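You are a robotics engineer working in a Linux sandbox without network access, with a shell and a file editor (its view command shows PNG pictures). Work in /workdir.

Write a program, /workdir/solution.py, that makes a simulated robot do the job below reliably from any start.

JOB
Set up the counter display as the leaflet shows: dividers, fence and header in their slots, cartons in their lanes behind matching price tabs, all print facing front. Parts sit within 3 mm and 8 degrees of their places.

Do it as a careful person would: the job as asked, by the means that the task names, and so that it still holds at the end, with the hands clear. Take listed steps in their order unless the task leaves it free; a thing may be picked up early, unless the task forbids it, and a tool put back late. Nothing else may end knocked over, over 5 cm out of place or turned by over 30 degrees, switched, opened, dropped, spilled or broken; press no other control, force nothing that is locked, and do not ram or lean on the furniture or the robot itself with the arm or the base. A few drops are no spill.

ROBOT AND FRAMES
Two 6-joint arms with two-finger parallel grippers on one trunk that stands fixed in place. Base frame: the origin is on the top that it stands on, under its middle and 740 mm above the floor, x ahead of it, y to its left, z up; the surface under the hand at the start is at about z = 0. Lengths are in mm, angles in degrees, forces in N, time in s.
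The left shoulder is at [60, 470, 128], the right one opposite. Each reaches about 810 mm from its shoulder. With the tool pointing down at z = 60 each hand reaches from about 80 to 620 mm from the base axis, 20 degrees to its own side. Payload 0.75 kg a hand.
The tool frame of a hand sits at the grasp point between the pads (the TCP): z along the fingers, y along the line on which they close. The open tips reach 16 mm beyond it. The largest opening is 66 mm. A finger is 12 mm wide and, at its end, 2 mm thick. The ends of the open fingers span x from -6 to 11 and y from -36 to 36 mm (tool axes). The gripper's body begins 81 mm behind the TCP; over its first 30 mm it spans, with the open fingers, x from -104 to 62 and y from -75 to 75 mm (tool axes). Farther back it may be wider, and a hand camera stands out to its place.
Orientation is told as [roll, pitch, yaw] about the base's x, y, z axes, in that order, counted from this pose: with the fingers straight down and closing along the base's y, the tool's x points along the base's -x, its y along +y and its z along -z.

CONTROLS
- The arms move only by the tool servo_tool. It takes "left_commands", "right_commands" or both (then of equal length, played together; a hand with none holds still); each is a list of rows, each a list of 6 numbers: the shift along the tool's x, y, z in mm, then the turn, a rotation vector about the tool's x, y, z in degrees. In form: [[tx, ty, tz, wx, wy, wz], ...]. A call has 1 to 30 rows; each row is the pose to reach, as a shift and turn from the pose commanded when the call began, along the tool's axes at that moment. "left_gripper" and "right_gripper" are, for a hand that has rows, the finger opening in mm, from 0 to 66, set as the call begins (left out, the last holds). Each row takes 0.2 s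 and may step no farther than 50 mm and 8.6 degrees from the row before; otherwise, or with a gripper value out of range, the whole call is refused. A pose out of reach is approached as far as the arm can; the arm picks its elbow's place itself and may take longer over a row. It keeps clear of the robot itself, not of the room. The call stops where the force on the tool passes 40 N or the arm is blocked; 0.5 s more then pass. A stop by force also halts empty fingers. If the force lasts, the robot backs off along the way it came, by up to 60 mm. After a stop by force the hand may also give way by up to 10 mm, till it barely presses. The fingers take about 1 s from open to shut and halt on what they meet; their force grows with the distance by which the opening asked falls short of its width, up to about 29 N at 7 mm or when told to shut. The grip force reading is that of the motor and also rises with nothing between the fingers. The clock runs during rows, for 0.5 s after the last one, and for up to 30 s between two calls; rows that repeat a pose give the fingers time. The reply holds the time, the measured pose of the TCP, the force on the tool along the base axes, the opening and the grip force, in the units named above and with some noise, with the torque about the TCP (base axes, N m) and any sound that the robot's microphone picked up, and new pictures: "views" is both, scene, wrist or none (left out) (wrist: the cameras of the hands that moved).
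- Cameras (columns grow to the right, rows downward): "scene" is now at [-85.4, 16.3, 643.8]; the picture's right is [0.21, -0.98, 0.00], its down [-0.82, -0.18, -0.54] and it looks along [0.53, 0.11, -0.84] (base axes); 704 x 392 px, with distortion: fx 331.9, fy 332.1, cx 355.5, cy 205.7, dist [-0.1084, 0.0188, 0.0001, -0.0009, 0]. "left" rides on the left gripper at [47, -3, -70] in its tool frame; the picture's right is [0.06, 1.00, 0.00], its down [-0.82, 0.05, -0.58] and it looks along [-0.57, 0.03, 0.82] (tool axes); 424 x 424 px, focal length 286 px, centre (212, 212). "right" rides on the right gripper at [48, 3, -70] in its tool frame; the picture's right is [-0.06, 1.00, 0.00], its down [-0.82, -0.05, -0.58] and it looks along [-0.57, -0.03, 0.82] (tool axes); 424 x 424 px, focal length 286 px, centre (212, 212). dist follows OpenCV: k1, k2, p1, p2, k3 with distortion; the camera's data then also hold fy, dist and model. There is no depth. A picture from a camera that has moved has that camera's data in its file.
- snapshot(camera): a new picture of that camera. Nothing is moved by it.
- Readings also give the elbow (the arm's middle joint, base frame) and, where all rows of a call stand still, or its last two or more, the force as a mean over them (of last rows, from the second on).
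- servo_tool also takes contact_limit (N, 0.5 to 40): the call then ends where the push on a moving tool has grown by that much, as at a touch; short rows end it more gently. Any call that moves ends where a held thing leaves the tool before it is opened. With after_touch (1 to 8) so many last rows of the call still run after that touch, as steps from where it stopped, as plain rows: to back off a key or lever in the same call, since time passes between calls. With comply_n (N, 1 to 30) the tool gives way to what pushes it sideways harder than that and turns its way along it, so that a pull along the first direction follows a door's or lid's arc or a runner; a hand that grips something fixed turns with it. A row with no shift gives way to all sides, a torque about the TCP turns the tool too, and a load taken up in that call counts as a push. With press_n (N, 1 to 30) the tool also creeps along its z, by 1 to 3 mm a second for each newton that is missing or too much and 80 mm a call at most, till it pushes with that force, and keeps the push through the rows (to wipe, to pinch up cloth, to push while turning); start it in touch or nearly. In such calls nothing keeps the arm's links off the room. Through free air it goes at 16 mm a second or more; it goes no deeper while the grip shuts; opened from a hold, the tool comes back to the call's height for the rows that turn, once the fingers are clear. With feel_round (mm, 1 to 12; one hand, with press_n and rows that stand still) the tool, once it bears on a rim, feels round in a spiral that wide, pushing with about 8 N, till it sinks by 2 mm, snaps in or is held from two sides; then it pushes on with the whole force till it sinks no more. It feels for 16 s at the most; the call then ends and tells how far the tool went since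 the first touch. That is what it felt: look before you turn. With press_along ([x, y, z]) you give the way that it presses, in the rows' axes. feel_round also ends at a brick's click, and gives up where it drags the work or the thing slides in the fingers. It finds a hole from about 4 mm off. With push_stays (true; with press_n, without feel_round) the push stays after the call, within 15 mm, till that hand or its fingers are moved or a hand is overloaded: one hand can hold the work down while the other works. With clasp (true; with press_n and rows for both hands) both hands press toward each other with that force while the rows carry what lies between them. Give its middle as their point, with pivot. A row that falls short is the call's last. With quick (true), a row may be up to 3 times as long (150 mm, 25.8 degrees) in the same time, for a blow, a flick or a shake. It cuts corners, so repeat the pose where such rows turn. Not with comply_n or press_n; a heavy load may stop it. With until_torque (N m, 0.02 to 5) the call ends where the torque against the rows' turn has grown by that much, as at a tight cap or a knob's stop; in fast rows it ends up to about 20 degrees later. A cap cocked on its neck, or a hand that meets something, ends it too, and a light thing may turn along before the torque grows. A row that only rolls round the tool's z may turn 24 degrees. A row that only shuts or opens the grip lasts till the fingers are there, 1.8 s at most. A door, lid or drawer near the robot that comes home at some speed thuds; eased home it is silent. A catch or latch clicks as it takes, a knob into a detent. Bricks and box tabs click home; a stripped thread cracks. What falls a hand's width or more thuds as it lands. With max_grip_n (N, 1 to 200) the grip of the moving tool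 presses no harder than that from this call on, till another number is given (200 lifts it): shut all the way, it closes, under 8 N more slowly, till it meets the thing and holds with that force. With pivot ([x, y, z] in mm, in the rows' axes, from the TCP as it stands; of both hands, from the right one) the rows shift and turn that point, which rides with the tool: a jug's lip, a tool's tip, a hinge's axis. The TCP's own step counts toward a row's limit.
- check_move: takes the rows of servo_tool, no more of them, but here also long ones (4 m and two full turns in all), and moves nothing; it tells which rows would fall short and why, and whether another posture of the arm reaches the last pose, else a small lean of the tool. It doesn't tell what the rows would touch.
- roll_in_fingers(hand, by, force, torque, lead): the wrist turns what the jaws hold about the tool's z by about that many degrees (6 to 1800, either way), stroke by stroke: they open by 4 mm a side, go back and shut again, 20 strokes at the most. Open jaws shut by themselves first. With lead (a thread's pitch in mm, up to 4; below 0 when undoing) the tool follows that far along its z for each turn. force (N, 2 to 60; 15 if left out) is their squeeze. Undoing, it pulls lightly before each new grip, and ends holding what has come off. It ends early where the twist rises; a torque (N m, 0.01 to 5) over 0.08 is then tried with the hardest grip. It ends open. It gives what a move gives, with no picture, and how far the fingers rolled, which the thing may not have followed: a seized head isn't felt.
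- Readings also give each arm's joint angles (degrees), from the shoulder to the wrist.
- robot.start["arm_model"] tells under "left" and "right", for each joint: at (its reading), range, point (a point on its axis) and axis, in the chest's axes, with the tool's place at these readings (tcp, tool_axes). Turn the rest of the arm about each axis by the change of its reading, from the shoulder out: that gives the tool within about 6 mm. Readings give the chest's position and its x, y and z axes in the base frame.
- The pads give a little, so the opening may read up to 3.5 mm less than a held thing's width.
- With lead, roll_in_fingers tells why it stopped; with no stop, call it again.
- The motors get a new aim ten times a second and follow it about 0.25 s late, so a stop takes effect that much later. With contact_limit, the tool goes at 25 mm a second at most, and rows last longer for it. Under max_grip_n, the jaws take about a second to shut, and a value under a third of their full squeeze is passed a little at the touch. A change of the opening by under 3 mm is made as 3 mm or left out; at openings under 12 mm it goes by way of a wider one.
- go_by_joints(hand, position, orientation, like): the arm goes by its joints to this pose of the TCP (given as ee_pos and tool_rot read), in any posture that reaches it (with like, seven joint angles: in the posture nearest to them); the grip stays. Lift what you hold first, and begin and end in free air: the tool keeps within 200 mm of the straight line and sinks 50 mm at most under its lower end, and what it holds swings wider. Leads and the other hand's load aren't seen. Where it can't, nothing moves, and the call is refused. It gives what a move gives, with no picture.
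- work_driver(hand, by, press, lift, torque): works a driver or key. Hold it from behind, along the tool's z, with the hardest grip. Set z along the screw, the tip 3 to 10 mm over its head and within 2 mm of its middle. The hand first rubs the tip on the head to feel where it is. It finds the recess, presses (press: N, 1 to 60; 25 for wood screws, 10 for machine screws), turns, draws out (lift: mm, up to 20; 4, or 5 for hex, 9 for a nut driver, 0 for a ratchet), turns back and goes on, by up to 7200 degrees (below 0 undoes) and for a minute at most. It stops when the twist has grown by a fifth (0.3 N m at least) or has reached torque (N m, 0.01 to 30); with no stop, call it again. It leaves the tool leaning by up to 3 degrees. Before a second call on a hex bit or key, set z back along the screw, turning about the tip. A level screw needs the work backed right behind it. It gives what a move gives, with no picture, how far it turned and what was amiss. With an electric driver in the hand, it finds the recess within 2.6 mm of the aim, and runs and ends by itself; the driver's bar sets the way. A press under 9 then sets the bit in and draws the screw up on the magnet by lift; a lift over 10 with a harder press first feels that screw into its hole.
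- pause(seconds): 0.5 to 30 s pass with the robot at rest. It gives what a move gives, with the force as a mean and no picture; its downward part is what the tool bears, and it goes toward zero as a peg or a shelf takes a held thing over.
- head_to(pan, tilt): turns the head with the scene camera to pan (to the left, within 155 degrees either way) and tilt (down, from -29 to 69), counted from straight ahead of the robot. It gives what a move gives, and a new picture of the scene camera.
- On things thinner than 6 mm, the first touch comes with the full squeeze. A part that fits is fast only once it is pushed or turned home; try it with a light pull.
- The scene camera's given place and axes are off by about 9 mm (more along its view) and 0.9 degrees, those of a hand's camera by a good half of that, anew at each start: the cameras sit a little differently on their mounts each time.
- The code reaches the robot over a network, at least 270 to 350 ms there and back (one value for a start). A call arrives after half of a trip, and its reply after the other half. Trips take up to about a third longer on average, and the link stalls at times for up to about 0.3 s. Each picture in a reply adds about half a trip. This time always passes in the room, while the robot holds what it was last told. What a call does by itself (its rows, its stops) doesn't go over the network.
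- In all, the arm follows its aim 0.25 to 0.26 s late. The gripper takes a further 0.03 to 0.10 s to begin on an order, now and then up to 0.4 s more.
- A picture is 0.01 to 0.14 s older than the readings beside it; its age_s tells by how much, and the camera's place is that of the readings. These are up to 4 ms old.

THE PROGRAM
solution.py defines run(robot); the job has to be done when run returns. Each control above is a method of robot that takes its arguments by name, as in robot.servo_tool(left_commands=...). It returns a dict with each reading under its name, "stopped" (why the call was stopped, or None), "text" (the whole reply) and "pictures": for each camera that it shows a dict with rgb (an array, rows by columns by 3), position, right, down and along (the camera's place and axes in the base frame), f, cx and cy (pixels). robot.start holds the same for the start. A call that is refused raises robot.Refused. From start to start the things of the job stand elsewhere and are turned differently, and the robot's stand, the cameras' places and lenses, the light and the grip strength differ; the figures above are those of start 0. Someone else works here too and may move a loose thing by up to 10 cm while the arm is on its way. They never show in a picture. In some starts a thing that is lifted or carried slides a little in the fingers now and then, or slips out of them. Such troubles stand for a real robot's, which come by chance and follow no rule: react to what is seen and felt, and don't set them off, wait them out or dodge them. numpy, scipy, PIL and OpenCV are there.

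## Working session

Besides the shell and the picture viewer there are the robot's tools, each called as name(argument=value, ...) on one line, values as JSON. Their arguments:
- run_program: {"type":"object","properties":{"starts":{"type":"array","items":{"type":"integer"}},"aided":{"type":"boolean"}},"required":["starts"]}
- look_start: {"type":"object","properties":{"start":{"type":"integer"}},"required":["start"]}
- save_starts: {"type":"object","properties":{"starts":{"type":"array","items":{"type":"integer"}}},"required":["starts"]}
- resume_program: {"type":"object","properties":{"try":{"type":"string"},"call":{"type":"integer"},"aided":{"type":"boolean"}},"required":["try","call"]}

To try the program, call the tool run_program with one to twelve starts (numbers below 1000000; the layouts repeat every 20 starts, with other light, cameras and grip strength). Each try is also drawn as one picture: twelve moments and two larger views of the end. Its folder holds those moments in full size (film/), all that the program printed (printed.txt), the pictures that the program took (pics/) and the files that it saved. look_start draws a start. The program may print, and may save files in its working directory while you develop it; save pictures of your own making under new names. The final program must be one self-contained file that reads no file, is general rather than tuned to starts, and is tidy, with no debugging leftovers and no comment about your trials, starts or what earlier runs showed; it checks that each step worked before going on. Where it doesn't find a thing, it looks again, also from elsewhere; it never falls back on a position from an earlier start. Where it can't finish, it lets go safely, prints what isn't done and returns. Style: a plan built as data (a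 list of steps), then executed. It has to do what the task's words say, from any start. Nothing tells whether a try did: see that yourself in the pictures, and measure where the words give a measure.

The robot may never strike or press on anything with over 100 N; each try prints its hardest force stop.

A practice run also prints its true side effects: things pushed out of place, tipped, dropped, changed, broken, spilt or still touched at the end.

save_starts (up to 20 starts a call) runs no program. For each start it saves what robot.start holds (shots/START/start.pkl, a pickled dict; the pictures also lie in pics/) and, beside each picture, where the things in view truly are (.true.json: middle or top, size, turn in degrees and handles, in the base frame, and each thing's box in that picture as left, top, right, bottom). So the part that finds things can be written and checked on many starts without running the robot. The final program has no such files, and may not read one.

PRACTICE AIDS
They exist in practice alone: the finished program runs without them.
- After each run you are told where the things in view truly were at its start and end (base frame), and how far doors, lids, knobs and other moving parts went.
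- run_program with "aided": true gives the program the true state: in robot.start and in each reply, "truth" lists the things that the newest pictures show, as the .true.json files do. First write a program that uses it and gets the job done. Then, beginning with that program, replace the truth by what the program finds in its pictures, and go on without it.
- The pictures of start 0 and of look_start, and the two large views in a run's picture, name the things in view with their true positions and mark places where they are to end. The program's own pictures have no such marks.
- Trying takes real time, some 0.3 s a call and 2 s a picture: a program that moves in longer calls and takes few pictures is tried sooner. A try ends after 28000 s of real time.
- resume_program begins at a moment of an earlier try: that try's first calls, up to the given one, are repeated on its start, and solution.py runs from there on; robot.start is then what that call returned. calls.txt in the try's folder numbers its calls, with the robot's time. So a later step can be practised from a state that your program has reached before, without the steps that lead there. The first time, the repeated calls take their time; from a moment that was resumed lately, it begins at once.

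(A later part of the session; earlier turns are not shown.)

```bash
cd /workdir/dev; ./tr 20.292 170 | grep -n -i -E "purple|SETBACK|PLACED|feel" | sed -n 1,90p
```

```text
28:[51 130s] feel right [-0.5 0.3 -1.3 -0.0 0.1 0.2] F [-0.9 -0.7 0.6]
42:[60 140s] PLACED 0 divider [-0.7 0.1 -0.6 -0.4 0.7 0.5]
54:[80 196s] feel right [-0.3 0.3 -1.5 -0.0 -0.0 0.1] F [-1.2 -1. 0.1]
68:[89 205s] PLACED 1 divider [-0.6 -0.1 -0.6 -0.6 0.6 0.6]
82:[110 261s] feel right [-0.8 -0.6 -0.8 0.0 0.2 0.1] F [0.5 -0.5 1.]
96:[119 270s] PLACED 2 divider [-1.1 -0.1 -0.2 -0.1 -0.7 0.1]
108:[141 328s] feel right [-0.5 0.2 -0.9 -0.1 0.0 0.1] F [-0.3 1.9 1.7]
122:[150 338s] PLACED 3 divider [-0.5 0.3 1.0 0.0 -2.7 0.1]
138:[172 397s] feel right [-0.0 -0. -1.6 0.0 0.0 0.1] F [-0.2 1.3 0.9]
159:[184 408s] PLACED 4 fence [1.1 -0.3 -0.2 0.2 -2.3 0.2]
161:[187 420s] LEG purple tab ('right', 'final', 26, 'yaw 90 tilt -10') cpu 47
162:[189 428s] #127 body locate purple tab 0.8 47 moved [-0.9 2.0 -0.0 -0.0 -0.3 -0.1] at [-105.5 170.7 10.3 -0.0 -0.3 -0.1]
164:[189 428s] LEG purple tab ('right', 'final', 27, 'yaw 90 tilt -10') cpu 47
165:[191 434s] #128 body locate purple tab 0.9 31 moved [0.1 0.5 -0.0 -0.0 0.1 -0.4] at [-105.3 171.2 10.3 -0.0 -0.1 -0.5]
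166:[193 437s] #129 body locate purple tab 0.5 41 moved [-0.6 -0.9 -0.1 -0.0 -0.0 0.9] at [-106.0 170.3 10.2 -0.0 -0.2 0.4]
169:[198 448s] PICKED purple tab right 2.0 False
172:[203 458s] #132 body fit_thin purple tab 0.7 36 moved [-4.0 -0.3 0.6 0.0 0.9 0.1] at [-103.9 -48.7 36.4 -0.5 -0.4 -0.2]
174:[206 475s] feel right [1.9 1.1 3.1 0.7 -0.3 0.0] F [0.3 0.4 12.6]
177:[208 475s] #135 body fit_thin purple tab 0.7 30 moved [-2.1 -0.2 0.2 0.0 0.3 -0.0] at [-100.8 -50.0 24.5 0.4 -0.3 0.0]
182:[211 478s] #139 body fit_thin purple tab 0.7 29 moved [-0.6 -0.1 1.0 0.0 0.2 -0.0] at [-100.7 -48.3 22.9 1.1 -0.8 0.2]
183:[211 478s] SETBACK the purple tab did not go all the way down
187:[221 510s] #143 body fit_thin purple tab 0.7 31 moved [0.3 0.1 -1.0 0.0 0.3 -0.0] at [-102.8 -55.6 35.5 -0.6 -0.1 0.0]
189:[224 526s] feel right [1.0 2.2 2.8 0.7 -0.1 -0.6] F [-0.7 -1. 13.9]
192:[226 526s] #146 body fit_thin purple tab 0.6 27 moved [-1.1 -0.1 1.1 0.0 0.7 0.0] at [-101.8 -49.7 22.7 -0.0 -0.0 -0.6]
197:[229 529s] #150 body fit_thin purple tab 0.7 28 moved [0.1 -0.0 0.0 0.0 0.3 -0.1] at [-101.7 -48.7 22.2 0.8 -0.3 -0.1]
198:[229 529s] SETBACK the purple tab did not go all the way down
202:[239 560s] #154 body fit_thin purple tab 0.7 32 moved [-0.3 0.1 -0.3 0.0 0.8 -0.0] at [-103.2 -53.8 36.4 -1.3 -0.2 0.0]
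204:[242 576s] feel right [1.7 0.8 1.5 0.5 -0.0 -0.2] F [-0.2 0.9 10.6]
207:[244 576s] #157 body fit_thin purple tab 0.6 23 moved [-0.3 0.0 -0.2 0.0 0.8 0.0] at [-101.2 -51.9 22.7 -0.3 0.0 -0.3]
212:[247 580s] #161 body fit_thin purple tab 0.7 27 moved [-1.0 -0.1 1.2 0.0 0.7 0.0] at [-101.4 -48.7 20.4 0.1 -0.2 -0.4]
217:[251 585s] #165 body fit_thin purple tab 0.1 12 moved [0.4 2.1 0.6 -0.1 3.0 -0.8] at [-102.8 -50.3 16.6 -0.1 3.0 -0.8]
218:[251 585s] #166 body fit_thin purple tab 0.1 21 moved [-0.9 -0.6 15.2 -1.9 3.1 3.4] at [-104.2 -53.1 31.2 -1.9 3.1 3.4]
219:[251 585s] SETBACK the purple tab could not be made out in its place
222:[273 655s] #168 body inspect purple tab 0.2 39 moved [-14.0 3.0 -3.1 -2.6 2.5 -11.6] at [-117.3 -49.4 12.8 -2.6 2.5 -11.6]
223:[273 655s] #169 fallen purple tab 0.0 6 [257.9 -141.9 4.] [[0.69, 0.33, 0.6], [0.7, -0.11, -0.7], [-0.16, 0.94, -0.3]]
224:[273 655s] #170 body inspect purple tab 0.1 4 moved [0.1 0.2 -0. -0.0 0.0 0.1] at [-95.9 -52.2 -13.6 -97.6 -47.8 -22.4]
225:[273 655s] FORGET purple tab [258.1 -141.9 3.9] lose
226:[273 655s] SETBACK the purple tab is not where it was
228:[301 744s] #172 body inspect purple tab 0.2 43 moved [-7.5 4.8 -1.7 -4.6 1.1 -22.3] at [-117.4 -48.0 14.2 -4.6 1.1 -22.2]
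229:[301 744s] #173 fallen purple tab 0.0 6 [159.0 -237.1 -28.7] [[0.96, -0.23, -0.1], [-0.13, 0.07, -0.9], [0.24, 0.97, 0.0]]
230:[301 744s] #174 body inspect purple tab 0.0 0 moved [-0. 0. 0. 0. -0. -0.] at [-195.0 -147.4 -46.3 -86.4 16.6 -4.7]
231:[301 744s] FORGET purple tab [159.0 -237.1 -28.7] lose
232:[301 744s] SETBACK the purple tab is not where it was
234:[329 831s] #176 body inspect purple tab 0.2 41 moved [-8.3 5.2 -4.3 -2.5 2.7 -1.4] at [-117.3 -49.4 11.6 -2.2 3. -11.4]
235:[329 831s] #177 fallen purple tab 0.7 6 [245.2 -144.3 39.0] [[0.84, -0.02, 0.5], [-0.25, -0.89, 0.3], [0.47, -0.45, -0.7]]
236:[329 831s] #178 body inspect purple tab 0.4 108 moved [-0.5 -0.3 1.2 -0.8 -1.4 -0.8] at [-108.7 -54.8 20.0 147.7 -10.9 40.5]
238:[329 831s] INSPECTED purple tab [245.3 -144.6 37.6] [[0.86, -0.01, 0.5], [0.25, 0.89, -0.3], [-0.45, 0.46, 0.7]]
239:[329 831s] LEG purple tab ('right', 'final', 11, 'yaw 90 tilt -0') cpu 73
240:[331 840s] #179 body locate purple tab 0.6 23 moved [-0.2 1.1 0.0 -0.0 -2.5 1.0] at [-108.7 -53.8 19.4 -27.2 -32.2 -6.5]
241:[333 842s] #180 body locate purple tab 0.6 44 moved [0.4 -0.2 -0.0 0.0 0.0 -0.7] at [-108.4 -54.0 19.8 -27.0 -32.4 -7.2]
244:[338 853s] PICKED purple tab right 2.0 False
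247:[343 862s] #183 body fit_thin purple tab 0.6 28 moved [-1.3 -0.1 1.1 0.0 -0.2 -0.0] at [-103.1 -51.5 35.6 0.4 -0.1 0.2]
249:[346 878s] feel right [0.6 0.1 3.7 0.3 -0.1 -0.] F [-2.8 -1.1 13.]
252:[348 878s] #186 body fit_thin purple tab 0.5 22 moved [-0.4 -0.1 0.4 0.0 -0.0 -0.0] at [-102.3 -52.8 24.4 0.4 0.0 0.1]
253:[348 878s] #187 body fit_thin purple tab 0.5 20 moved [-0.5 -0.1 0.5 0.0 -0.0 -0.0] at [-102.3 -52.7 24.3 0.4 0.0 0.0]
258:[351 882s] #191 body fit_thin purple tab 0.4 18 moved [-0.9 -0.0 0.5 0.0 2.0 -0.1] at [-102.6 -49.4 20.6 -1.0 -0.3 0.3]
259:[351 882s] #192 body fit_thin purple tab 0.4 21 moved [-2. -0.0 0.3 0.0 6.0 -0.1] at [-102.6 -49.6 21.0 -5.1 -0.4 0.4]
263:[355 887s] #195 body fit_thin purple tab 0.6 49 moved [-0.9 0.3 0.2 0.3 -0.1 1.0] at [-104.2 -52.1 16.2 0.3 -0.1 1.0]
264:[355 887s] PLACED 5 purple tab [-0.9 0.3 0.2 0.3 -0.1 1.0]
279:[381 957s] feel left [-0.0 0.4 -0.3 0.1 -0.0 -0.3] F [-0.3 0.6 0.8]
296:[390 966s] PLACED 6 teal tab [0.1 0.5 0.5 0.2 -0.8 -0.5]
311:[415 1034s] feel left [0.0 0.7 -2.8 0.5 0.1 -0.0] F [0.1 -0.5 1.4]
328:[424 1042s] PLACED 7 orange tab [0.2 -0.1 0.8 0.4 -0.6 -0.5]
365:[473 1142s] PLACED 8 tea light carton [-0.9 0.3 0. -0.0 0.0 0.]
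402:[520 1234s] PLACED 9 tea light carton [-0.1 -0.4 0. -0.0 -0. -0.0]
443:[570 1329s] PLACED 10 tea light carton [-0.8 0.1 0. -0.0 0.0 -0.2]
468:[602 1390s] PLACED 11 peg carton [-2.1 0.1 0. 0.0 -0.0 0.0]
493:[632 1452s] PLACED 12 peg carton [0.2 -0.1 0. 0.0 0.0 -0.2]
522:[668 1544s] feel left [1.4 1.5 3.7 0.0 -0.2 0.3] F [-0.6 -0.5 -1.2]
525:[671 1559s] feel left [-0.6 1.6 -6.0 0.9 0.2 0.2] F [-0.4 -0.5 -0.5]
535:[680 1570s] PLACED 13 peg carton [-0.8 0.2 0. 0.0 0.2 -0.0]
573:[728 1674s] feel right [1.4 -0.4 -1.2 -0.1 -0.0 -0.1] F [0.4 -0.7 1.2]
583:[738 1687s] PLACED 14 straw carton [-1.1 0.0 0. 0.0 -0.0 0.0]
628:[795 1795s] PLACED 15 straw carton [-1.0 -1.0 0. 0.0 0. -0.2]
645:[832 1885s] feel right [-0.2 -0.5 0.9 0.3 -0.0 -0.0] F [4.2 3.4 0.8]
665:[844 1901s] PLACED 16 header [2.2 -0.0 -0.1 0.1 0.2 0.1]
```

```bash
cd /workdir/dev; cat fits.py; cat hit.py; cat swell.py; ls
```

```text
from lib import *
def run_dir(r): return glob.glob("/workdir/runs/%03d_start%s" % (int(str(r).split(".")[0]), (str(r).split(".") + ["*"])[1]))[0]
OLD = {(150,146,130):'table',(62,80,106):'mat',(160,122,75):'wood',(215,215,208):'white',(86,90,92):'grey',(48,48,46):'black'}
OLD = {k: COLOURS[v] for k, v in OLD.items()}
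def tags(r): return [(int(m[0]), m[1], m[2]) for m in __import__('re').findall(r'#(\d+) (?:cam|body) (\w+) (.*)', open(run_dir(r) + '/trace.txt').read())]
def pics(r, side, n=99):
    out = []
    for f in sorted(glob.glob(run_dir(r) + f'/pics/*_{side}.json'))[1:n + 1]:
        p = json.load(open(f)); p['rgb'] = cv2.imread(f[:-4] + 'png')[..., ::-1]; out.append(p)
    return out
def load_fit(r, k):
    d = pickle.load(open(f'{run_dir(r)}/fits/{k:03d}.pkl', 'rb'))
    views = []
    for v in d['views']:
        V = View.__new__(View); V.pose, V.focal, V.centre = v['pose'], v['focal'], v['centre']
        V.image = cv2.imdecode(v['png'], 1).astype(np.float32); V.free = np.unpackbits(v['free'])[:V.image[..., 0].size].reshape(V.image.shape[:2]); views.append(V)
    bodies = []
    for b in d['bodies']:
        if b['kind']: B = Part([k for k in SURVEY_ORDER if k.name == b['kind']][0], b['pose'])
        else:
            B = Body.__new__(Body); B.low, B.high, B.colours, B.pose = b['low'], b['high'], np.array([OLD.get(tuple(c), c) for c in b['colours']], float), b['pose']
        bodies.append(B)
    return d, views, bodies, [bodies[i] for i in d['target']]
def load_shop(r, n):
    seen = {}
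    def build(o):
        if isinstance(o, dict) and '_class' in o:
            if id(o) not in seen:
                cls = globals()[o['_class']]; seen[id(o)] = x = cls.__new__(cls)
                x.__dict__.update({k: build(v) for k, v in o.items() if k != '_class'})
            return seen[id(o)]
        if isinstance(o, tuple) and len(o) == 2 and isinstance(o[0], str) and o[0] == 'Step': return PLAN[o[1]]
        if isinstance(o, tuple) and len(o) == 2 and isinstance(o[0], str) and o[0] == 'Kind': return [k for k in SURVEY_ORDER if k.name == o[1]][0]
        if isinstance(o, (list, tuple)): return type(o)(build(x) for x in o)
        if isinstance(o, dict): return {build(k): build(v) for k, v in o.items()}
        return o
    w = build(pickle.load(open(f'{run_dir(r)}/shop{n}.pkl', 'rb'))); w.robot = type('R', (), dict(start=shot(0)[0]))
    return w
from fits import *
def drawhit(v,bodies,wanted,s=2,step=4,crop=None):
    E=v.edges(bodies,wanted,step); where,merit=v.steps(E,2)
    tot=(merit*np.exp(-0.5*(where/0.6)**2)).sum(1)
    im=cv2.resize(np.clip((v.image.clip(0)/255.)**0.75*255*np.where(v.free,1,0.6)[...,None],0,255).astype(np.uint8),None,fx=s,fy=s,interpolation=cv2.INTER_CUBIC)
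    for u,t in zip(E.pixels,tot): cv2.circle(im,tuple((((u+0.5)*s-0.5)*8).round().astype(int)),9,(0,255,0) if t>0.25 else (255,0,255),-1,cv2.LINE_AA,3)
    if len(E.pixels):
        c=((E.pixels.min(0)+E.pixels.max(0))/2*s).astype(int); h=crop or 424
        c=np.clip(c,h//2,np.array(im.shape[1::-1])-h//2); im=im[c[1]-h//2:c[1]+h//2,c[0]-h//2:c[0]+h//2]
    return im,(tot>0.25).mean() if len(tot) else 0
if __name__=='__main__':
    opts=dict(a.split('=') for a in sys.argv[1:] if '=' in a); ims=[];labs=[]
    for a in [a for a in sys.argv[1:] if '=' not in a]:
        r,ks=a.split(':')
        for k in ks.split(','):
            d,views,bodies,tg=load_fit(r,int(k.rstrip('ab')))
            for v in (views[:1] if k[-1]=='a' else views[1:] if k[-1]=='b' else views):
                im,sh=drawhit(v,bodies,tg,float(opts.get('s',2)),float(opts.get('step',4)),int(opts.get('crop',424))); ims.append(im); labs.append(f"{r} #{k} {d['tag']} {sh:.2f}")
    sheet(ims,'f',int(opts.get('c',4)),1,labs)
from fits import *
import re, lib, collections
L=lib.__dict__
rows=collections.defaultdict(list)
for d0 in sorted(sum((glob.glob('/workdir/runs/%03d_*'%int(r)) for r in sys.argv[1:]),[])):
    r='%d.%s'%(int(d0[14:17]),d0.split('start')[1]); stage=9
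    for l in open(d0+'/trace.txt'):
        if 'PICKED' in l: stage=0
        m=re.match(r'\[(\d+) .*#(\d+) body fit_thin ([a-z ]+) ([\d.]+) (\d+)',l)
        if not m: continue
        d,views,bodies,tg=load_fit(r,int(m[2])); p=tg[0]; frame,sigma,ranges=d['args']
        if ranges: continue
        kind='free' if sigma[1]==2 else 'first' if stage==0 else 'later'; stage=1
        if kind=='later': continue
        out=[]
        for sw in (0.001,0.4,1.0,3.0):
            L['SWELL']=sw; p.pose=d['before']; f=fit_body(p,views,bodies,frame,sigma)
            out.append(np.r_[six(inv(d['before'])@p.pose),f.share])
        rows[kind,m[3].split()[-1]].append(out)
for k,v in sorted(rows.items()):
    v=np.array(v); print(k,len(v))
    for i in range(v.shape[1]): print('   mean',v[:,i].mean(0).round(1),'p90',np.percentile(np.abs(v[:,i,:6]),90,axis=0).round(1),'max',np.abs(v[:,i,:6]).max(0).round(1))
__pycache__
across.py
ba.py
band.py
bot.py
cover.py
dbg_travel.py
drop_tail.py
dry.py
dryfall.py
dryflat.py
drynear.py
ed.py
faces.py
feels.py
feels2.py
fing.pkl
fits.py
g1.pkl
geo.py
headfit.py
heads.pkl
hit.py
kin.py
lib.py
lift.py
multi.py
poses0.pkl
poses1.pkl
refit.py
remeasure.py
scene003.pkl
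shares.py
show.py
slides.py
swell.py
t1.py
t2.py
t3.py
t4.py
t5.py
t6.py
t7.py
t8.py
t9.py
tabfit.py
tabfit2.py
tr
u1.py
u2.py
u3.py
u4.py
u5.py
u6.py
unl.py
util.py
v.py
vis.py
watchopt.py
whygrip.py
wide.py
```

```bash
cd /workdir/dev; ./tr 20.292 190 | sed -n 169,218p; python hit.py 20.292:132,135,143,146,183,195 c=4 s=4 crop=380
```

```text
[198 448s] PICKED purple tab right 2.0 False
[202 458s] #130 cam sight 0.6 170 [-0. 0.2 0.6 0.2 0.0 -0.1]
[203 458s] #131 cam sight 0.8 156 [0.6 -0.2 -0.1 -0.0 -0.0 -0.0]
[203 458s] #132 body fit_thin purple tab 0.7 36 moved [-4.0 -0.3 0.6 0.0 0.9 0.1] at [-103.9 -48.7 36.4 -0.5 -0.4 -0.2]
[204 461s] settle right [0.6 0.1 1.3 0. -0.1 -0.1]
[206 475s] feel right [1.9 1.1 3.1 0.7 -0.3 0.0] F [0.3 0.4 12.6]
[207 475s] #133 cam sight 0.6 150 [0.0 0.1 -0.1 -0.0 -0.0 0.0]
[208 475s] #134 cam sight 0.8 144 [0.0 -0.0 -0.0 -0.0 -0.0 0.0]
[208 475s] #135 body fit_thin purple tab 0.7 30 moved [-2.1 -0.2 0.2 0.0 0.3 -0.0] at [-100.8 -50.0 24.5 0.4 -0.3 0.0]
[209 478s] glide right [2.0 3.9 9.6 1.3 -0.7 0.1] F [-2.1 -3.9 24.7]
[210 478s] #136 cam sight 0.6 162 [-0.0 0.1 -0.1 0.1 -0.0 0.0]
[211 478s] #137 cam sight 0.8 147 [0.0 -0.2 0.1 -0.0 -0.0 0.0]
[211 478s] #138 body tray_in tray 0.7 207 moved [0.0 0.0 0. -0. 0. -0.0] at [354.0 -89.7 17.6 -0. 0. -0.0]
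[211 478s] #139 body fit_thin purple tab 0.7 29 moved [-0.6 -0.1 1.0 0.0 0.2 -0.0] at [-100.7 -48.3 22.9 1.1 -0.8 0.2]
[211 478s] SETBACK the purple tab did not go all the way down
[216 495s] #140 body tray_in tray 0.8 339 moved [0.0 -0.0 -0. -0. -0. 0.0] at [354.0 -89.8 17.6 -0. -0. 0.0]
[220 510s] #141 cam sight 0.6 178 [0.2 -0.0 -0.2 0.1 0.0 -0.0]
[221 510s] #142 cam sight 0.8 154 [0.0 -0.0 -0.0 -0.0 0.0 0.0]
[221 510s] #143 body fit_thin purple tab 0.7 31 moved [0.3 0.1 -1.0 0.0 0.3 -0.0] at [-102.8 -55.6 35.5 -0.6 -0.1 0.0]
[222 512s] settle right [-0.2 -0.5 -0.6 -0.5 0.0 -0.0]
[224 526s] feel right [1.0 2.2 2.8 0.7 -0.1 -0.6] F [-0.7 -1. 13.9]
[225 526s] #144 cam sight 0.5 151 [0.0 -0.0 0.5 -0.1 0.0 0.0]
[226 526s] #145 cam sight 0.8 154 [-0.1 -0.4 0.0 -0.0 -0.0 -0.0]
[226 526s] #146 body fit_thin purple tab 0.6 27 moved [-1.1 -0.1 1.1 0.0 0.7 0.0] at [-101.8 -49.7 22.7 -0.0 -0.0 -0.6]
[227 529s] glide right [1.1 4.6 7.7 1.0 -0.5 -0.2] F [-3.6 -3.9 19.4]
[228 529s] #147 cam sight 0.5 149 [-0.2 -0.0 -0.0 -0.1 -0.0 0.0]
[229 529s] #148 cam sight 0.8 162 [-0.0 -0.2 0.0 -0.0 0.0 0.0]
[229 529s] #149 body tray_in tray 0.8 214 moved [0.0 -0.1 0. -0. 0. -0.0] at [354.0 -89.8 17.6 -0. 0. -0.0]
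[229 529s] #150 body fit_thin purple tab 0.7 28 moved [0.1 -0.0 0.0 0.0 0.3 -0.1] at [-101.7 -48.7 22.2 0.8 -0.3 -0.1]
[229 529s] SETBACK the purple tab did not go all the way down
[234 546s] #151 body tray_in tray 0.8 336 moved [0.0 0.1 -0. -0. -0. 0.0] at [354.1 -89.7 17.6 -0. -0. 0.0]
[238 560s] #152 cam sight 0.6 171 [0.3 0.0 0.1 0.1 0.0 -0.0]
[239 560s] #153 cam sight 0.7 147 [0.2 -0.0 -0.0 0.0 -0. 0.0]
[239 560s] #154 body fit_thin purple tab 0.7 32 moved [-0.3 0.1 -0.3 0.0 0.8 -0.0] at [-103.2 -53.8 36.4 -1.3 -0.2 0.0]
[240 563s] settle right [-0.0 0.5 -0.6 -0.2 -0.1 -0.0]
[242 576s] feel right [1.7 0.8 1.5 0.5 -0.0 -0.2] F [-0.2 0.9 10.6]
[243 576s] #155 cam sight 0.5 134 [-0.1 -0.0 0.1 -0.0 0.0 0.0]
[244 576s] #156 cam sight 0.8 153 [0.1 -0.0 -0.1 -0.0 -0.0 -0.0]
[244 576s] #157 body fit_thin purple tab 0.6 23 moved [-0.3 0.0 -0.2 0.0 0.8 0.0] at [-101.2 -51.9 22.7 -0.3 0.0 -0.3]
[245 580s] glide right [1.8 3.4 6.8 0.7 -0.3 -0.3] F [-2.2 -3.3 16.2]
[246 580s] #158 cam sight 0.5 152 [0.2 0.1 -0. -0.1 -0.0 -0.0]
[247 580s] #159 cam sight 0.8 153 [-0.0 -0.0 0.1 -0.0 0.0 0.0]
[247 580s] #160 body tray_in tray 0.8 222 moved [0.0 0.1 0. -0. 0. 0.0] at [354.1 -89.7 17.6 -0. 0. -0.0]
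[247 580s] #161 body fit_thin purple tab 0.7 27 moved [-1.0 -0.1 1.2 0.0 0.7 0.0] at [-101.4 -48.7 20.4 0.1 -0.2 -0.4]
[249 585s] glide right [-0.8 -1.1 -0.5 0.1 0.0 -0.0] F [0.3 1.4 -2.]
[250 585s] #162 cam sight 0.7 148 [-0.3 -0.2 0.1 -0.0 0.0 -0.]
[250 585s] #163 body tray_in tray 0.8 214 moved [0.1 -0.1 0. -0. 0. -0.0] at [354.2 -89.8 17.6 -0. 0. -0.0]
[251 585s] #164 cam sight 0.5 244 [-0.0 -0.0 -0.7 0.1 0.0 0.0]
[251 585s] #165 body fit_thin purple tab 0.1 12 moved [0.4 2.1 0.6 -0.1 3.0 -0.8] at [-102.8 -50.3 16.6 -0.1 3.0 -0.8]
[251 585s] #166 body fit_thin purple tab 0.1 21 moved [-0.9 -0.6 15.2 -1.9 3.1 3.4] at [-104.2 -53.1 31.2 -1.9 3.1 3.4]
```

View /workdir/pics/f.png

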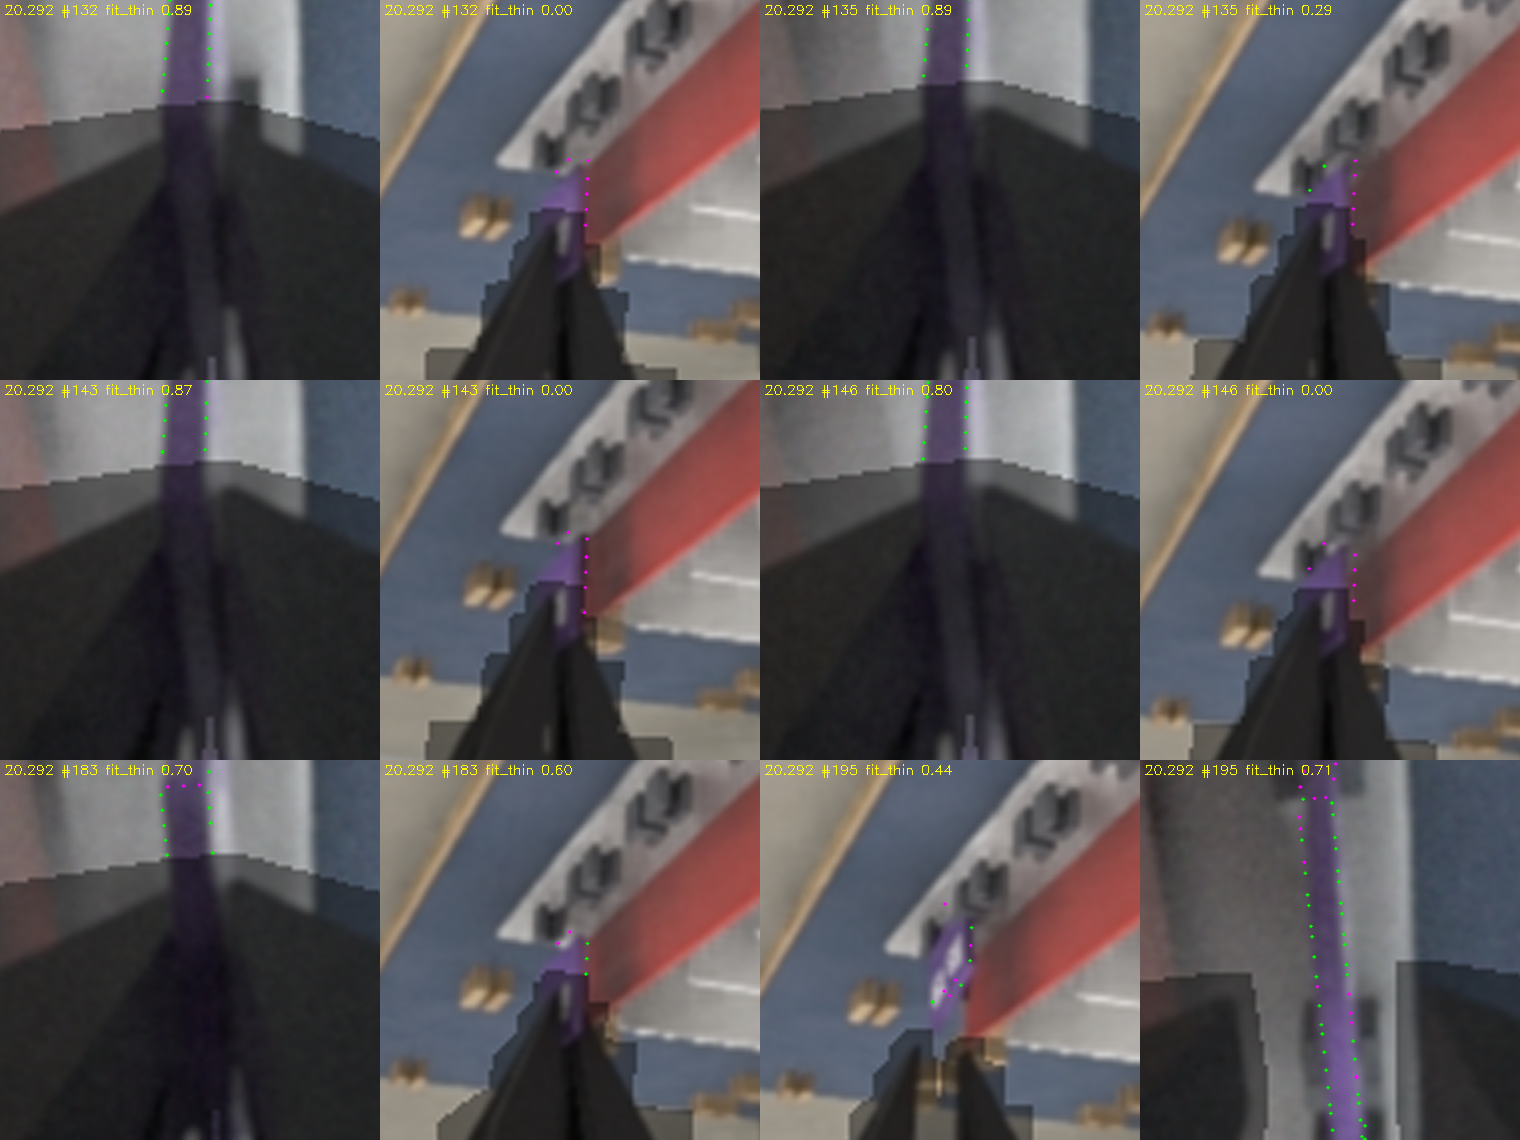

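```bash
cd /workdir/dev; cat ../src/e_arm.py; cat watchopt.py; python hit.py 20.292:132,135,183 c=2 s=1.6 crop=676
```

```text
# ---------------------------------------------------------------------------------------------------------- arms

SHOULDERS = {'left': (60, 470, 128), 'right': (60, -470, 128)}
DOWN = turn('y', 180)  # the tool pointing down, with its camera toward the robot
JOINT_AXES = 'zyyzyz'  # waist, shoulder, elbow, forearm roll, wrist pitch, wrist roll
LOWEST, HIGHEST = np.array([-150, -85, 29, -100, 18, -168]), np.array([150, 65, 160, 100, 121, 168])
PLAY = np.array([0.16, 0.7, 0.3, 0.08, 0.08, 0.08])  # by how much a moving joint trails its command
WRIST = np.array([0, 0, -200])  # where its three axes meet, in the tool frame
OPEN = 66
FOREARM = [(-35, 35, -35, 35, -300, 30, 'black')]

# How far off an arm may be: joint zeros, joint gains, sag under weight, the pose of its foot and of its hand.
DOUBT = np.array([[3] * 6, [0.01] * 6, [0.01, 0.1, 0.2, 0.3, 0.2, 0.01], [20, 20, 1.5, 0.3, 0.3, 1],
                  [0.7, 0.7, 0.7, 0.3, 0.3, 0.3]])


def links(side, angles):
    """Poses of the six joints and of the tool."""
    poses = [shift(*SHOULDERS[side])]
    for axis, angle, offset in zip(JOINT_AXES, angles, (0, 0, (60, 0, 300), (0, 0, 300), 0, 0)):
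        poses.append((poses[-1] @ shift(*offset) if offset else poses[-1]) @ turn(axis, angle))
    return poses[1:] + [poses[-1] @ shift(*-WRIST)]


def joint_angles(side, tool):
    """Angles that put the tool at a pose, or stretch the arm toward it."""
    x, y, z = apply(tool, WRIST) - SHOULDERS[side]
    upper, crank = np.hypot(60, 300), np.arctan2(60, 300)
    reach = np.clip(norm([x, y, z]), 10, upper + 299.999)
    bend = np.arccos((reach ** 2 - upper ** 2 - 300 ** 2) / (600 * upper))
    lean = np.arctan2(np.hypot(x, y), z) - np.arccos((reach ** 2 + upper ** 2 - 300 ** 2) / (2 * upper * reach))
    waist, shoulder, elbow = np.degrees([np.arctan2(y, x), lean - crank, bend + crank])
    M = inv(turn('z', waist) @ turn('y', shoulder + elbow)) @ tool
    wrist = np.arctan2(M[1, 2], M[0, 2]), np.arccos(M[2, 2].clip(-1, 1)), np.arctan2(M[2, 1], -M[2, 0])
    return np.array([waist, shoulder, elbow, *np.degrees(wrist)])


def error_terms(side, angles):
    """What each joint's zero, gain and sag are multiplied by."""
    poses = links(side, angles)
    centres = np.array([(poses[1] + poses[2]) / 2, (poses[2] + poses[3]) / 2, poses[5] @ shift(0, 0, 80)])[:, :3, 3]
    torques = [np.cross((centres[first:] - T[:3, 3]).sum(0), (0, 0, -0.009)) @ T[:3, 'xyz'.index(axis)]
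               for T, axis, first in zip(poses, JOINT_AXES, (0, 0, 1, 1, 2, 2))]
    return np.array([np.ones(6), angles - (0, 15, 80, 0, 80, 0), torques])


@lru_cache
def hand_shell(gap):
    return Body(hand_boxes(gap), np.eye(4)).shell


def clearance(points, obstacles, limit=30):
    return min(body.distance(points, limit) for body in obstacles)


def width_in(part, grip):
    return part.kind.size[np.abs(grip[:3, 1]).argmax()]


class Arm:
    """One arm: its motors, a model of its errors learnt from pictures, and what it holds."""

    def __init__(self, robot, side):
        self.robot, self.side = robot, side
        self.inward = -1 if side == 'left' else 1
        self.note(robot.start)
        self.aim = self.reading  # the pose last commanded
        self.slack = np.zeros(6)  # command less reading, for joints in the middle of their play
        self.told_mount = self.mount = inv(self.reading) @ camera_pose(robot.start['pictures'][side])
        self.errors = np.zeros_like(DOUBT)
        self.patch = np.eye(4)  # what the model left over at the last sighting
        self.sightings = []
        self.white = None  # how its camera shows white
        self.load, self.grip = None, None  # the part held, and the tool's pose in that part's frame
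        self.forearm = Body(FOREARM, np.eye(4)).shell

    def note(self, reply):
        roll, pitch, yaw = reply[self.side + '_tool_rot']
        self.reading = shift(*reply[self.side + '_ee_pos']) @ turn('z', yaw) @ turn('y', pitch) @ turn('x', roll) @ DOWN
        self.angles = joint_angles(self.side, self.reading)
        self.gap, self.force = reply[self.side + '_finger_gap'], np.array(reply[self.side + '_ft_force'])

    # The model of its errors

    def foot(self):
        return shift(*SHOULDERS[self.side]) @ motion(self.errors[3]) @ inv(shift(*SHOULDERS[self.side]))

    def tool(self, angles=None):
        """Where the tool truly is at these motor angles, or now."""
        angles = self.angles if angles is None else angles
        angles = angles + (self.errors[:3] * error_terms(self.side, angles)).sum(0)
        return self.patch @ self.foot() @ links(self.side, angles)[-1] @ motion(self.errors[4])

    def solve(self, tool):
        """Motor angles that truly put the tool at a pose, or None if it is out of reach."""
        angles = joint_angles(self.side, inv(self.patch @ self.foot()) @ tool @ inv(motion(self.errors[4])))
        motors = angles - (self.errors[:3] * error_terms(self.side, angles - self.errors[0])).sum(0)
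        return motors if angles[2] > 20 and ((motors > LOWEST) & (motors < HIGHEST)).all() else None

    def learn(self, angles, tool, information):
        """Fits the model to all sightings of the tool; information is that of this one, in the tool's axes."""
        spread = inv(information + 1e-4 * np.eye(6)) + np.diag([0.3, 0.3, 0.3, 0.1, 0.1, 0.1]) ** 2
        self.sightings.append((angles, error_terms(self.side, angles), tool, inv(spread)))
        for _ in range(3 if len(self.sightings) < 12 else 1):
            normal, pull = np.diag(DOUBT.ravel() ** -2), -self.errors.ravel() / DOUBT.ravel() ** 2
            foot, hand = self.foot(), motion(self.errors[4])
            for motors, terms, seen, weight in self.sightings:
                poses = foot @ links(self.side, motors + (self.errors[:3] * terms).sum(0))
                back = inv(poses[-1] @ hand)
                turns = [(back @ T, 'xyz'.index(axis)) for T, axis in zip(poses, JOINT_AXES)]
                base = back @ foot @ shift(*SHOULDERS[self.side])
                turns += [(base, axis) for axis in range(3)]
                axes, points = (np.array([T[:3, axis if k else 3] for T, axis in turns]) for k in (1, 0))
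                spins = np.c_[np.radians(np.cross(points, axes)), axes].T
                slopes = np.hstack([*(spins[:, :6] * row for row in terms), np.r_[base[:3, :3], np.zeros((3, 3))],
                                    spins[:, 6:], np.eye(6)])
                miss = six(back @ seen)
                weight = weight / (1 + miss @ weight @ miss / 25) if len(self.sightings) > 12 else weight
                normal += slopes.T @ weight @ slopes
                pull += slopes.T @ weight @ miss
            self.errors += np.linalg.solve(normal, pull).reshape(DOUBT.shape)
        self.patch = motion(six(tool @ inv(self.tool(angles)) @ self.patch))

    # Its shape

    def bodies(self, angles=None):
        angles = self.angles if angles is None else angles
        return [Body(hand_boxes(self.gap), self.tool(angles)), Body(FOREARM, links(self.side, angles)[3])]

    def points(self, angles, gap, load=None, grip=None):
        """Points all over the hand, the forearm and a load."""
        tool = self.tool(angles)
        points = [apply(tool, hand_shell(round(gap))), apply(links(self.side, angles)[3], self.forearm)]
        return np.vstack(points + ([apply(tool @ inv(grip), load.shell)] if load else []))

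    def picture(self):
        picture = self.robot.snapshot(camera=self.side)['pictures'][self.side]
        self.reading = camera_pose(picture) @ inv(self.told_mount)
        self.angles = joint_angles(self.side, self.reading)
        return picture

    def view(self, picture, angles=None):
        """A picture of the hand's camera, placed where the model has that camera."""
        view = View(picture, self.tool(angles) @ self.mount)
        hide_fingers(view, self.mount, self.gap)
        return view

    def aimed(self, turned, point, distance):
        """The tool's pose, turned as given, from which its camera looks at a point."""
        return shift(*point - apply(turned @ self.mount, np.array([0, 0, distance]))) @ turned

    # Its moves

    def send(self, poses, **options):
        """Commands tool poses, as the motors read them, row by row."""
        while poses:
            rows = [six(inv(self.aim) @ pose) for pose in poses[:30]]
            rows = list(itertools.takewhile(lambda row: norm(row[3:]) < 165, rows))
            try:
                reply = self.robot.servo_tool(**{self.side + '_commands': np.array(rows).tolist()}, **options)
            except self.robot.Refused as refusal:
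                raise Setback(f'a move was refused: {refusal}')
            self.note(reply)
            self.aim, poses = poses[len(rows) - 1], poses[len(rows):]
            trouble = reply['stopped'] or next((key for key in reply if 'out of reach' in key), None)
            if trouble:
                self.aim = self.reading
            if self.load:
                part, part.pose = self.load, self.tool() @ inv(self.grip)
                if 'left the tool' in str(trouble) or self.gap < 0.3 * width_in(part, self.grip):
                    self.load = None
                    raise Slip(part)
            if trouble:
                raise Setback(f'the {self.side} arm stopped: {trouble}')

    def commands(self, waypoints, pace, ease=False):
        """Poses that lead the joints through waypoints at about pace mm a row, ahead of them by their play."""
        poses, here = [], self.angles
        for there in waypoints:
            distance, angle = apart(links(self.side, here)[-1], links(self.side, there)[-1])
            count = max(distance / pace, angle / 7, np.abs(there - here).max() / 7) * (1.6 if ease else 1)
            shares = np.linspace(0, 1, int(count) + 2)[1:]
            shares = (1 - np.cos(np.pi * shares)) / 2 if ease else shares
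            lead = self.slack + PLAY * np.clip((there - here) / 0.05, -1, 1)
            poses += [links(self.side, here + share * (there - here) + lead)[-1] for share in shares]
            here = there
        filled = [self.aim]
        for pose in poses:
            step = six(inv(filled[-1]) @ pose)
            count = int(max(norm(step[:3]) / 46, norm(step[3:]) / 8)) + 1
            filled += [filled[-1] @ motion(step * (i + 1) / count) for i in range(count)]
        return filled[1:]

    def move(self, waypoints, pace, ease=False, free=True, **options):
        """Goes through waypoints of motor angles; a move through free air also tells about the joints' slack."""
        before = ([self.angles] + waypoints)[-2]
        self.send(self.commands(waypoints, pace, ease), **options)
        if free and norm(self.force) < 10:
            lead = joint_angles(self.side, self.aim) - self.angles - PLAY * np.sign(waypoints[-1] - before)
            self.slack += 0.5 * (lead - self.slack) * (np.abs(waypoints[-1] - before) > 0.05)

    def line(self, goal):
        """Waypoints along the straight way to a pose."""
        start = self.tool()
        step = six(inv(start) @ goal)
        count = int(norm(step[:3]) / 20) + 1
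        waypoints = [self.solve(start @ motion(step * (i + 1) / count)) for i in range(count)]
        if any(angles is None for angles in waypoints):
            raise Setback(f"a place is out of the {self.side} arm's reach")
        return waypoints

    def glide(self, goal, pace=4.0, free=True):
        """Goes slowly and straight to a pose."""
        self.move(self.line(goal), pace, free=free)

    def settle(self, goal, within, tries=4):
        """Glides to a pose and corrects till the tool is within so much of it sideways."""
        for _ in range(tries):
            self.glide(goal, 3)
            off = (self.tool() - goal)[:3, 3]
            if off[2] > 3 and self.force[2] > 10:
                raise Setback(f'the {self.side} hand met something on its way down')
            if np.hypot(*off[:2]) < within and abs(off[2]) < 1.5:
                return

    def feel(self, goal, quick, slow):
        """Creeps to a pose while the wrist sways by two rotation vectors, so that a part finds past a rim."""
        poses = self.commands(self.line(goal), max(apart(self.tool(), goal)[0], 0.1) / 59)
        shares = np.linspace(0, 1, len(poses))[:, None]
        turns = np.sin(42 * shares) * quick + np.sin(15.7 * shares) * slow
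        turns *= np.minimum(0.4 + shares, 12 * (1 - shares)).clip(0, 1)
        self.send(list(poses @ shift(*WRIST) @ motion(np.c_[0 * turns, turns]) @ shift(*-WRIST)))

    def set_gap(self, gap, force=200, rows=1):
        self.send([self.aim] * rows, **{self.side + '_gripper': gap, 'max_grip_n': force})

    def raised(self, angles, height):
        """Motor angles with the tool straight above at a height, drawn in as far as the arm's reach needs."""
        tool = self.tool(angles)
        toward = np.r_[SHOULDERS[self.side][:2] - tool[:2, 3], 0]
        for share in np.arange(0, 0.4, 0.02):
            found = self.solve(shift(*share * toward) @ up(tool, height - tool[2, 3]))
            if found is not None:
                return found
        return angles

    def travel(self, goal, obstacles, margin=14, least=5, **options):
        """Goes to a pose by the lowest way that keeps the hand and its load clear, by the margin if it can."""
        start, end = self.angles, self.solve(goal)
        if end is None:
            raise Setback(f"a place is out of the {self.side} arm's reach")
        gap = max(self.gap, options.get(self.side + '_gripper', 0))

        def room(angles):
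            return clearance(self.points(angles, gap, self.load, self.grip), obstacles, margin)

        def tightest(a, b, need):
            count = int(max(apart(self.tool(a), self.tool(b))[0] / 14, np.abs(b - a).max() / 5)) + 2
            spare = 0
            for angles in np.linspace(a, b, count)[1:-1]:
                spare = min(spare, room(angles) - need)
                if spare < least - margin:
                    break
            return spare

        def ways():
            yield [start, end]
            top = max(self.tool(start)[2, 3], goal[2, 3])
            for rise in (0, 20, 45, 75, 110, 150, 200):
                yield [self.raised(start, top + rise), self.raised(end, top + rise)]
            a, b = (self.raised(angles, max(top, 220)) for angles in (start, end))
            for share in (0.7, 0.4):  # the wrist turns while the arm is swung outward
                yield [a, a * (share, 1, 1, 1, 1, 1), b * (share, 1, 1, 1, 1, 1), b]

        first, last, best = room(start) - 2, room(end) - 2, (-np.inf, None)
        for index, way in enumerate(ways()):
            near = index == 0 and apart(self.tool(start), goal)[0] < 80
            spare = min(*(tightest(a, b, min(first, last) if near else margin) for a, b in zip(way, way[1:])),
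                        tightest(start, way[0], first), tightest(way[-1], end, last))
            if spare > best[0]:
                best = spare, way + [end]
            if spare >= 0:
                break
        if best[0] < least - margin:
            raise Setback(f'no clear way for the {self.side} arm')
        waypoints = [b for a, b in zip([start] + best[1], best[1]) if np.abs(b - a).max() > 0.3] or [end]
        self.move(waypoints, 40, ease=True, **options)


from dry import *
import dry
W=dry.W=make(int(sys.argv[1])); W.rows=0; W.ready=True
for a in W.arms: a.send([shift(260, -420 * a.inward, 240) @ DOWN])
out=[]
for n,st in enumerate(PLAN):
    p=W.lying_about(st.kind)[-1]; p.rack=None
    if p.thin:
      for arm in W.arms if 5<=n<8 else W.arms[1:]:
        c=sorted(((cost+W.effort(arm,p,grip,W.pose_of(st),60),i,grip) for i,(grip,cost) in enumerate(grips(p,W.pose_of(st)))),key=lambda x:x[:2])
        for grip in [c[0][2]]+([g for cc,_,g in c if gd(g)=='y90 t-20' and cc<999] if n==5 and arm.side=='right' else []):
          poses=[W.over(st,h,0) for h in (85,0,st.gates[0][0]+6)]; angles=[arm.raised(arm.solve(poses[2]@grip),(q@grip)[2,3]) for q in poses]
          def tr(a,g,**k):
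              v=apply(inv(poses[-1]),(g@a.mount)[:3,3]); out.append('%s%s %.2f/%.0f'%(p.kind.name[0],arm.side[0],abs(v[0])/norm(v),norm(v)))
          W.travel=tr; W.watch(W.other(arm),p,poses,angles)
    p.pose=W.pose_of(st); W.accept(p,st)
print(' '.join(out))
```

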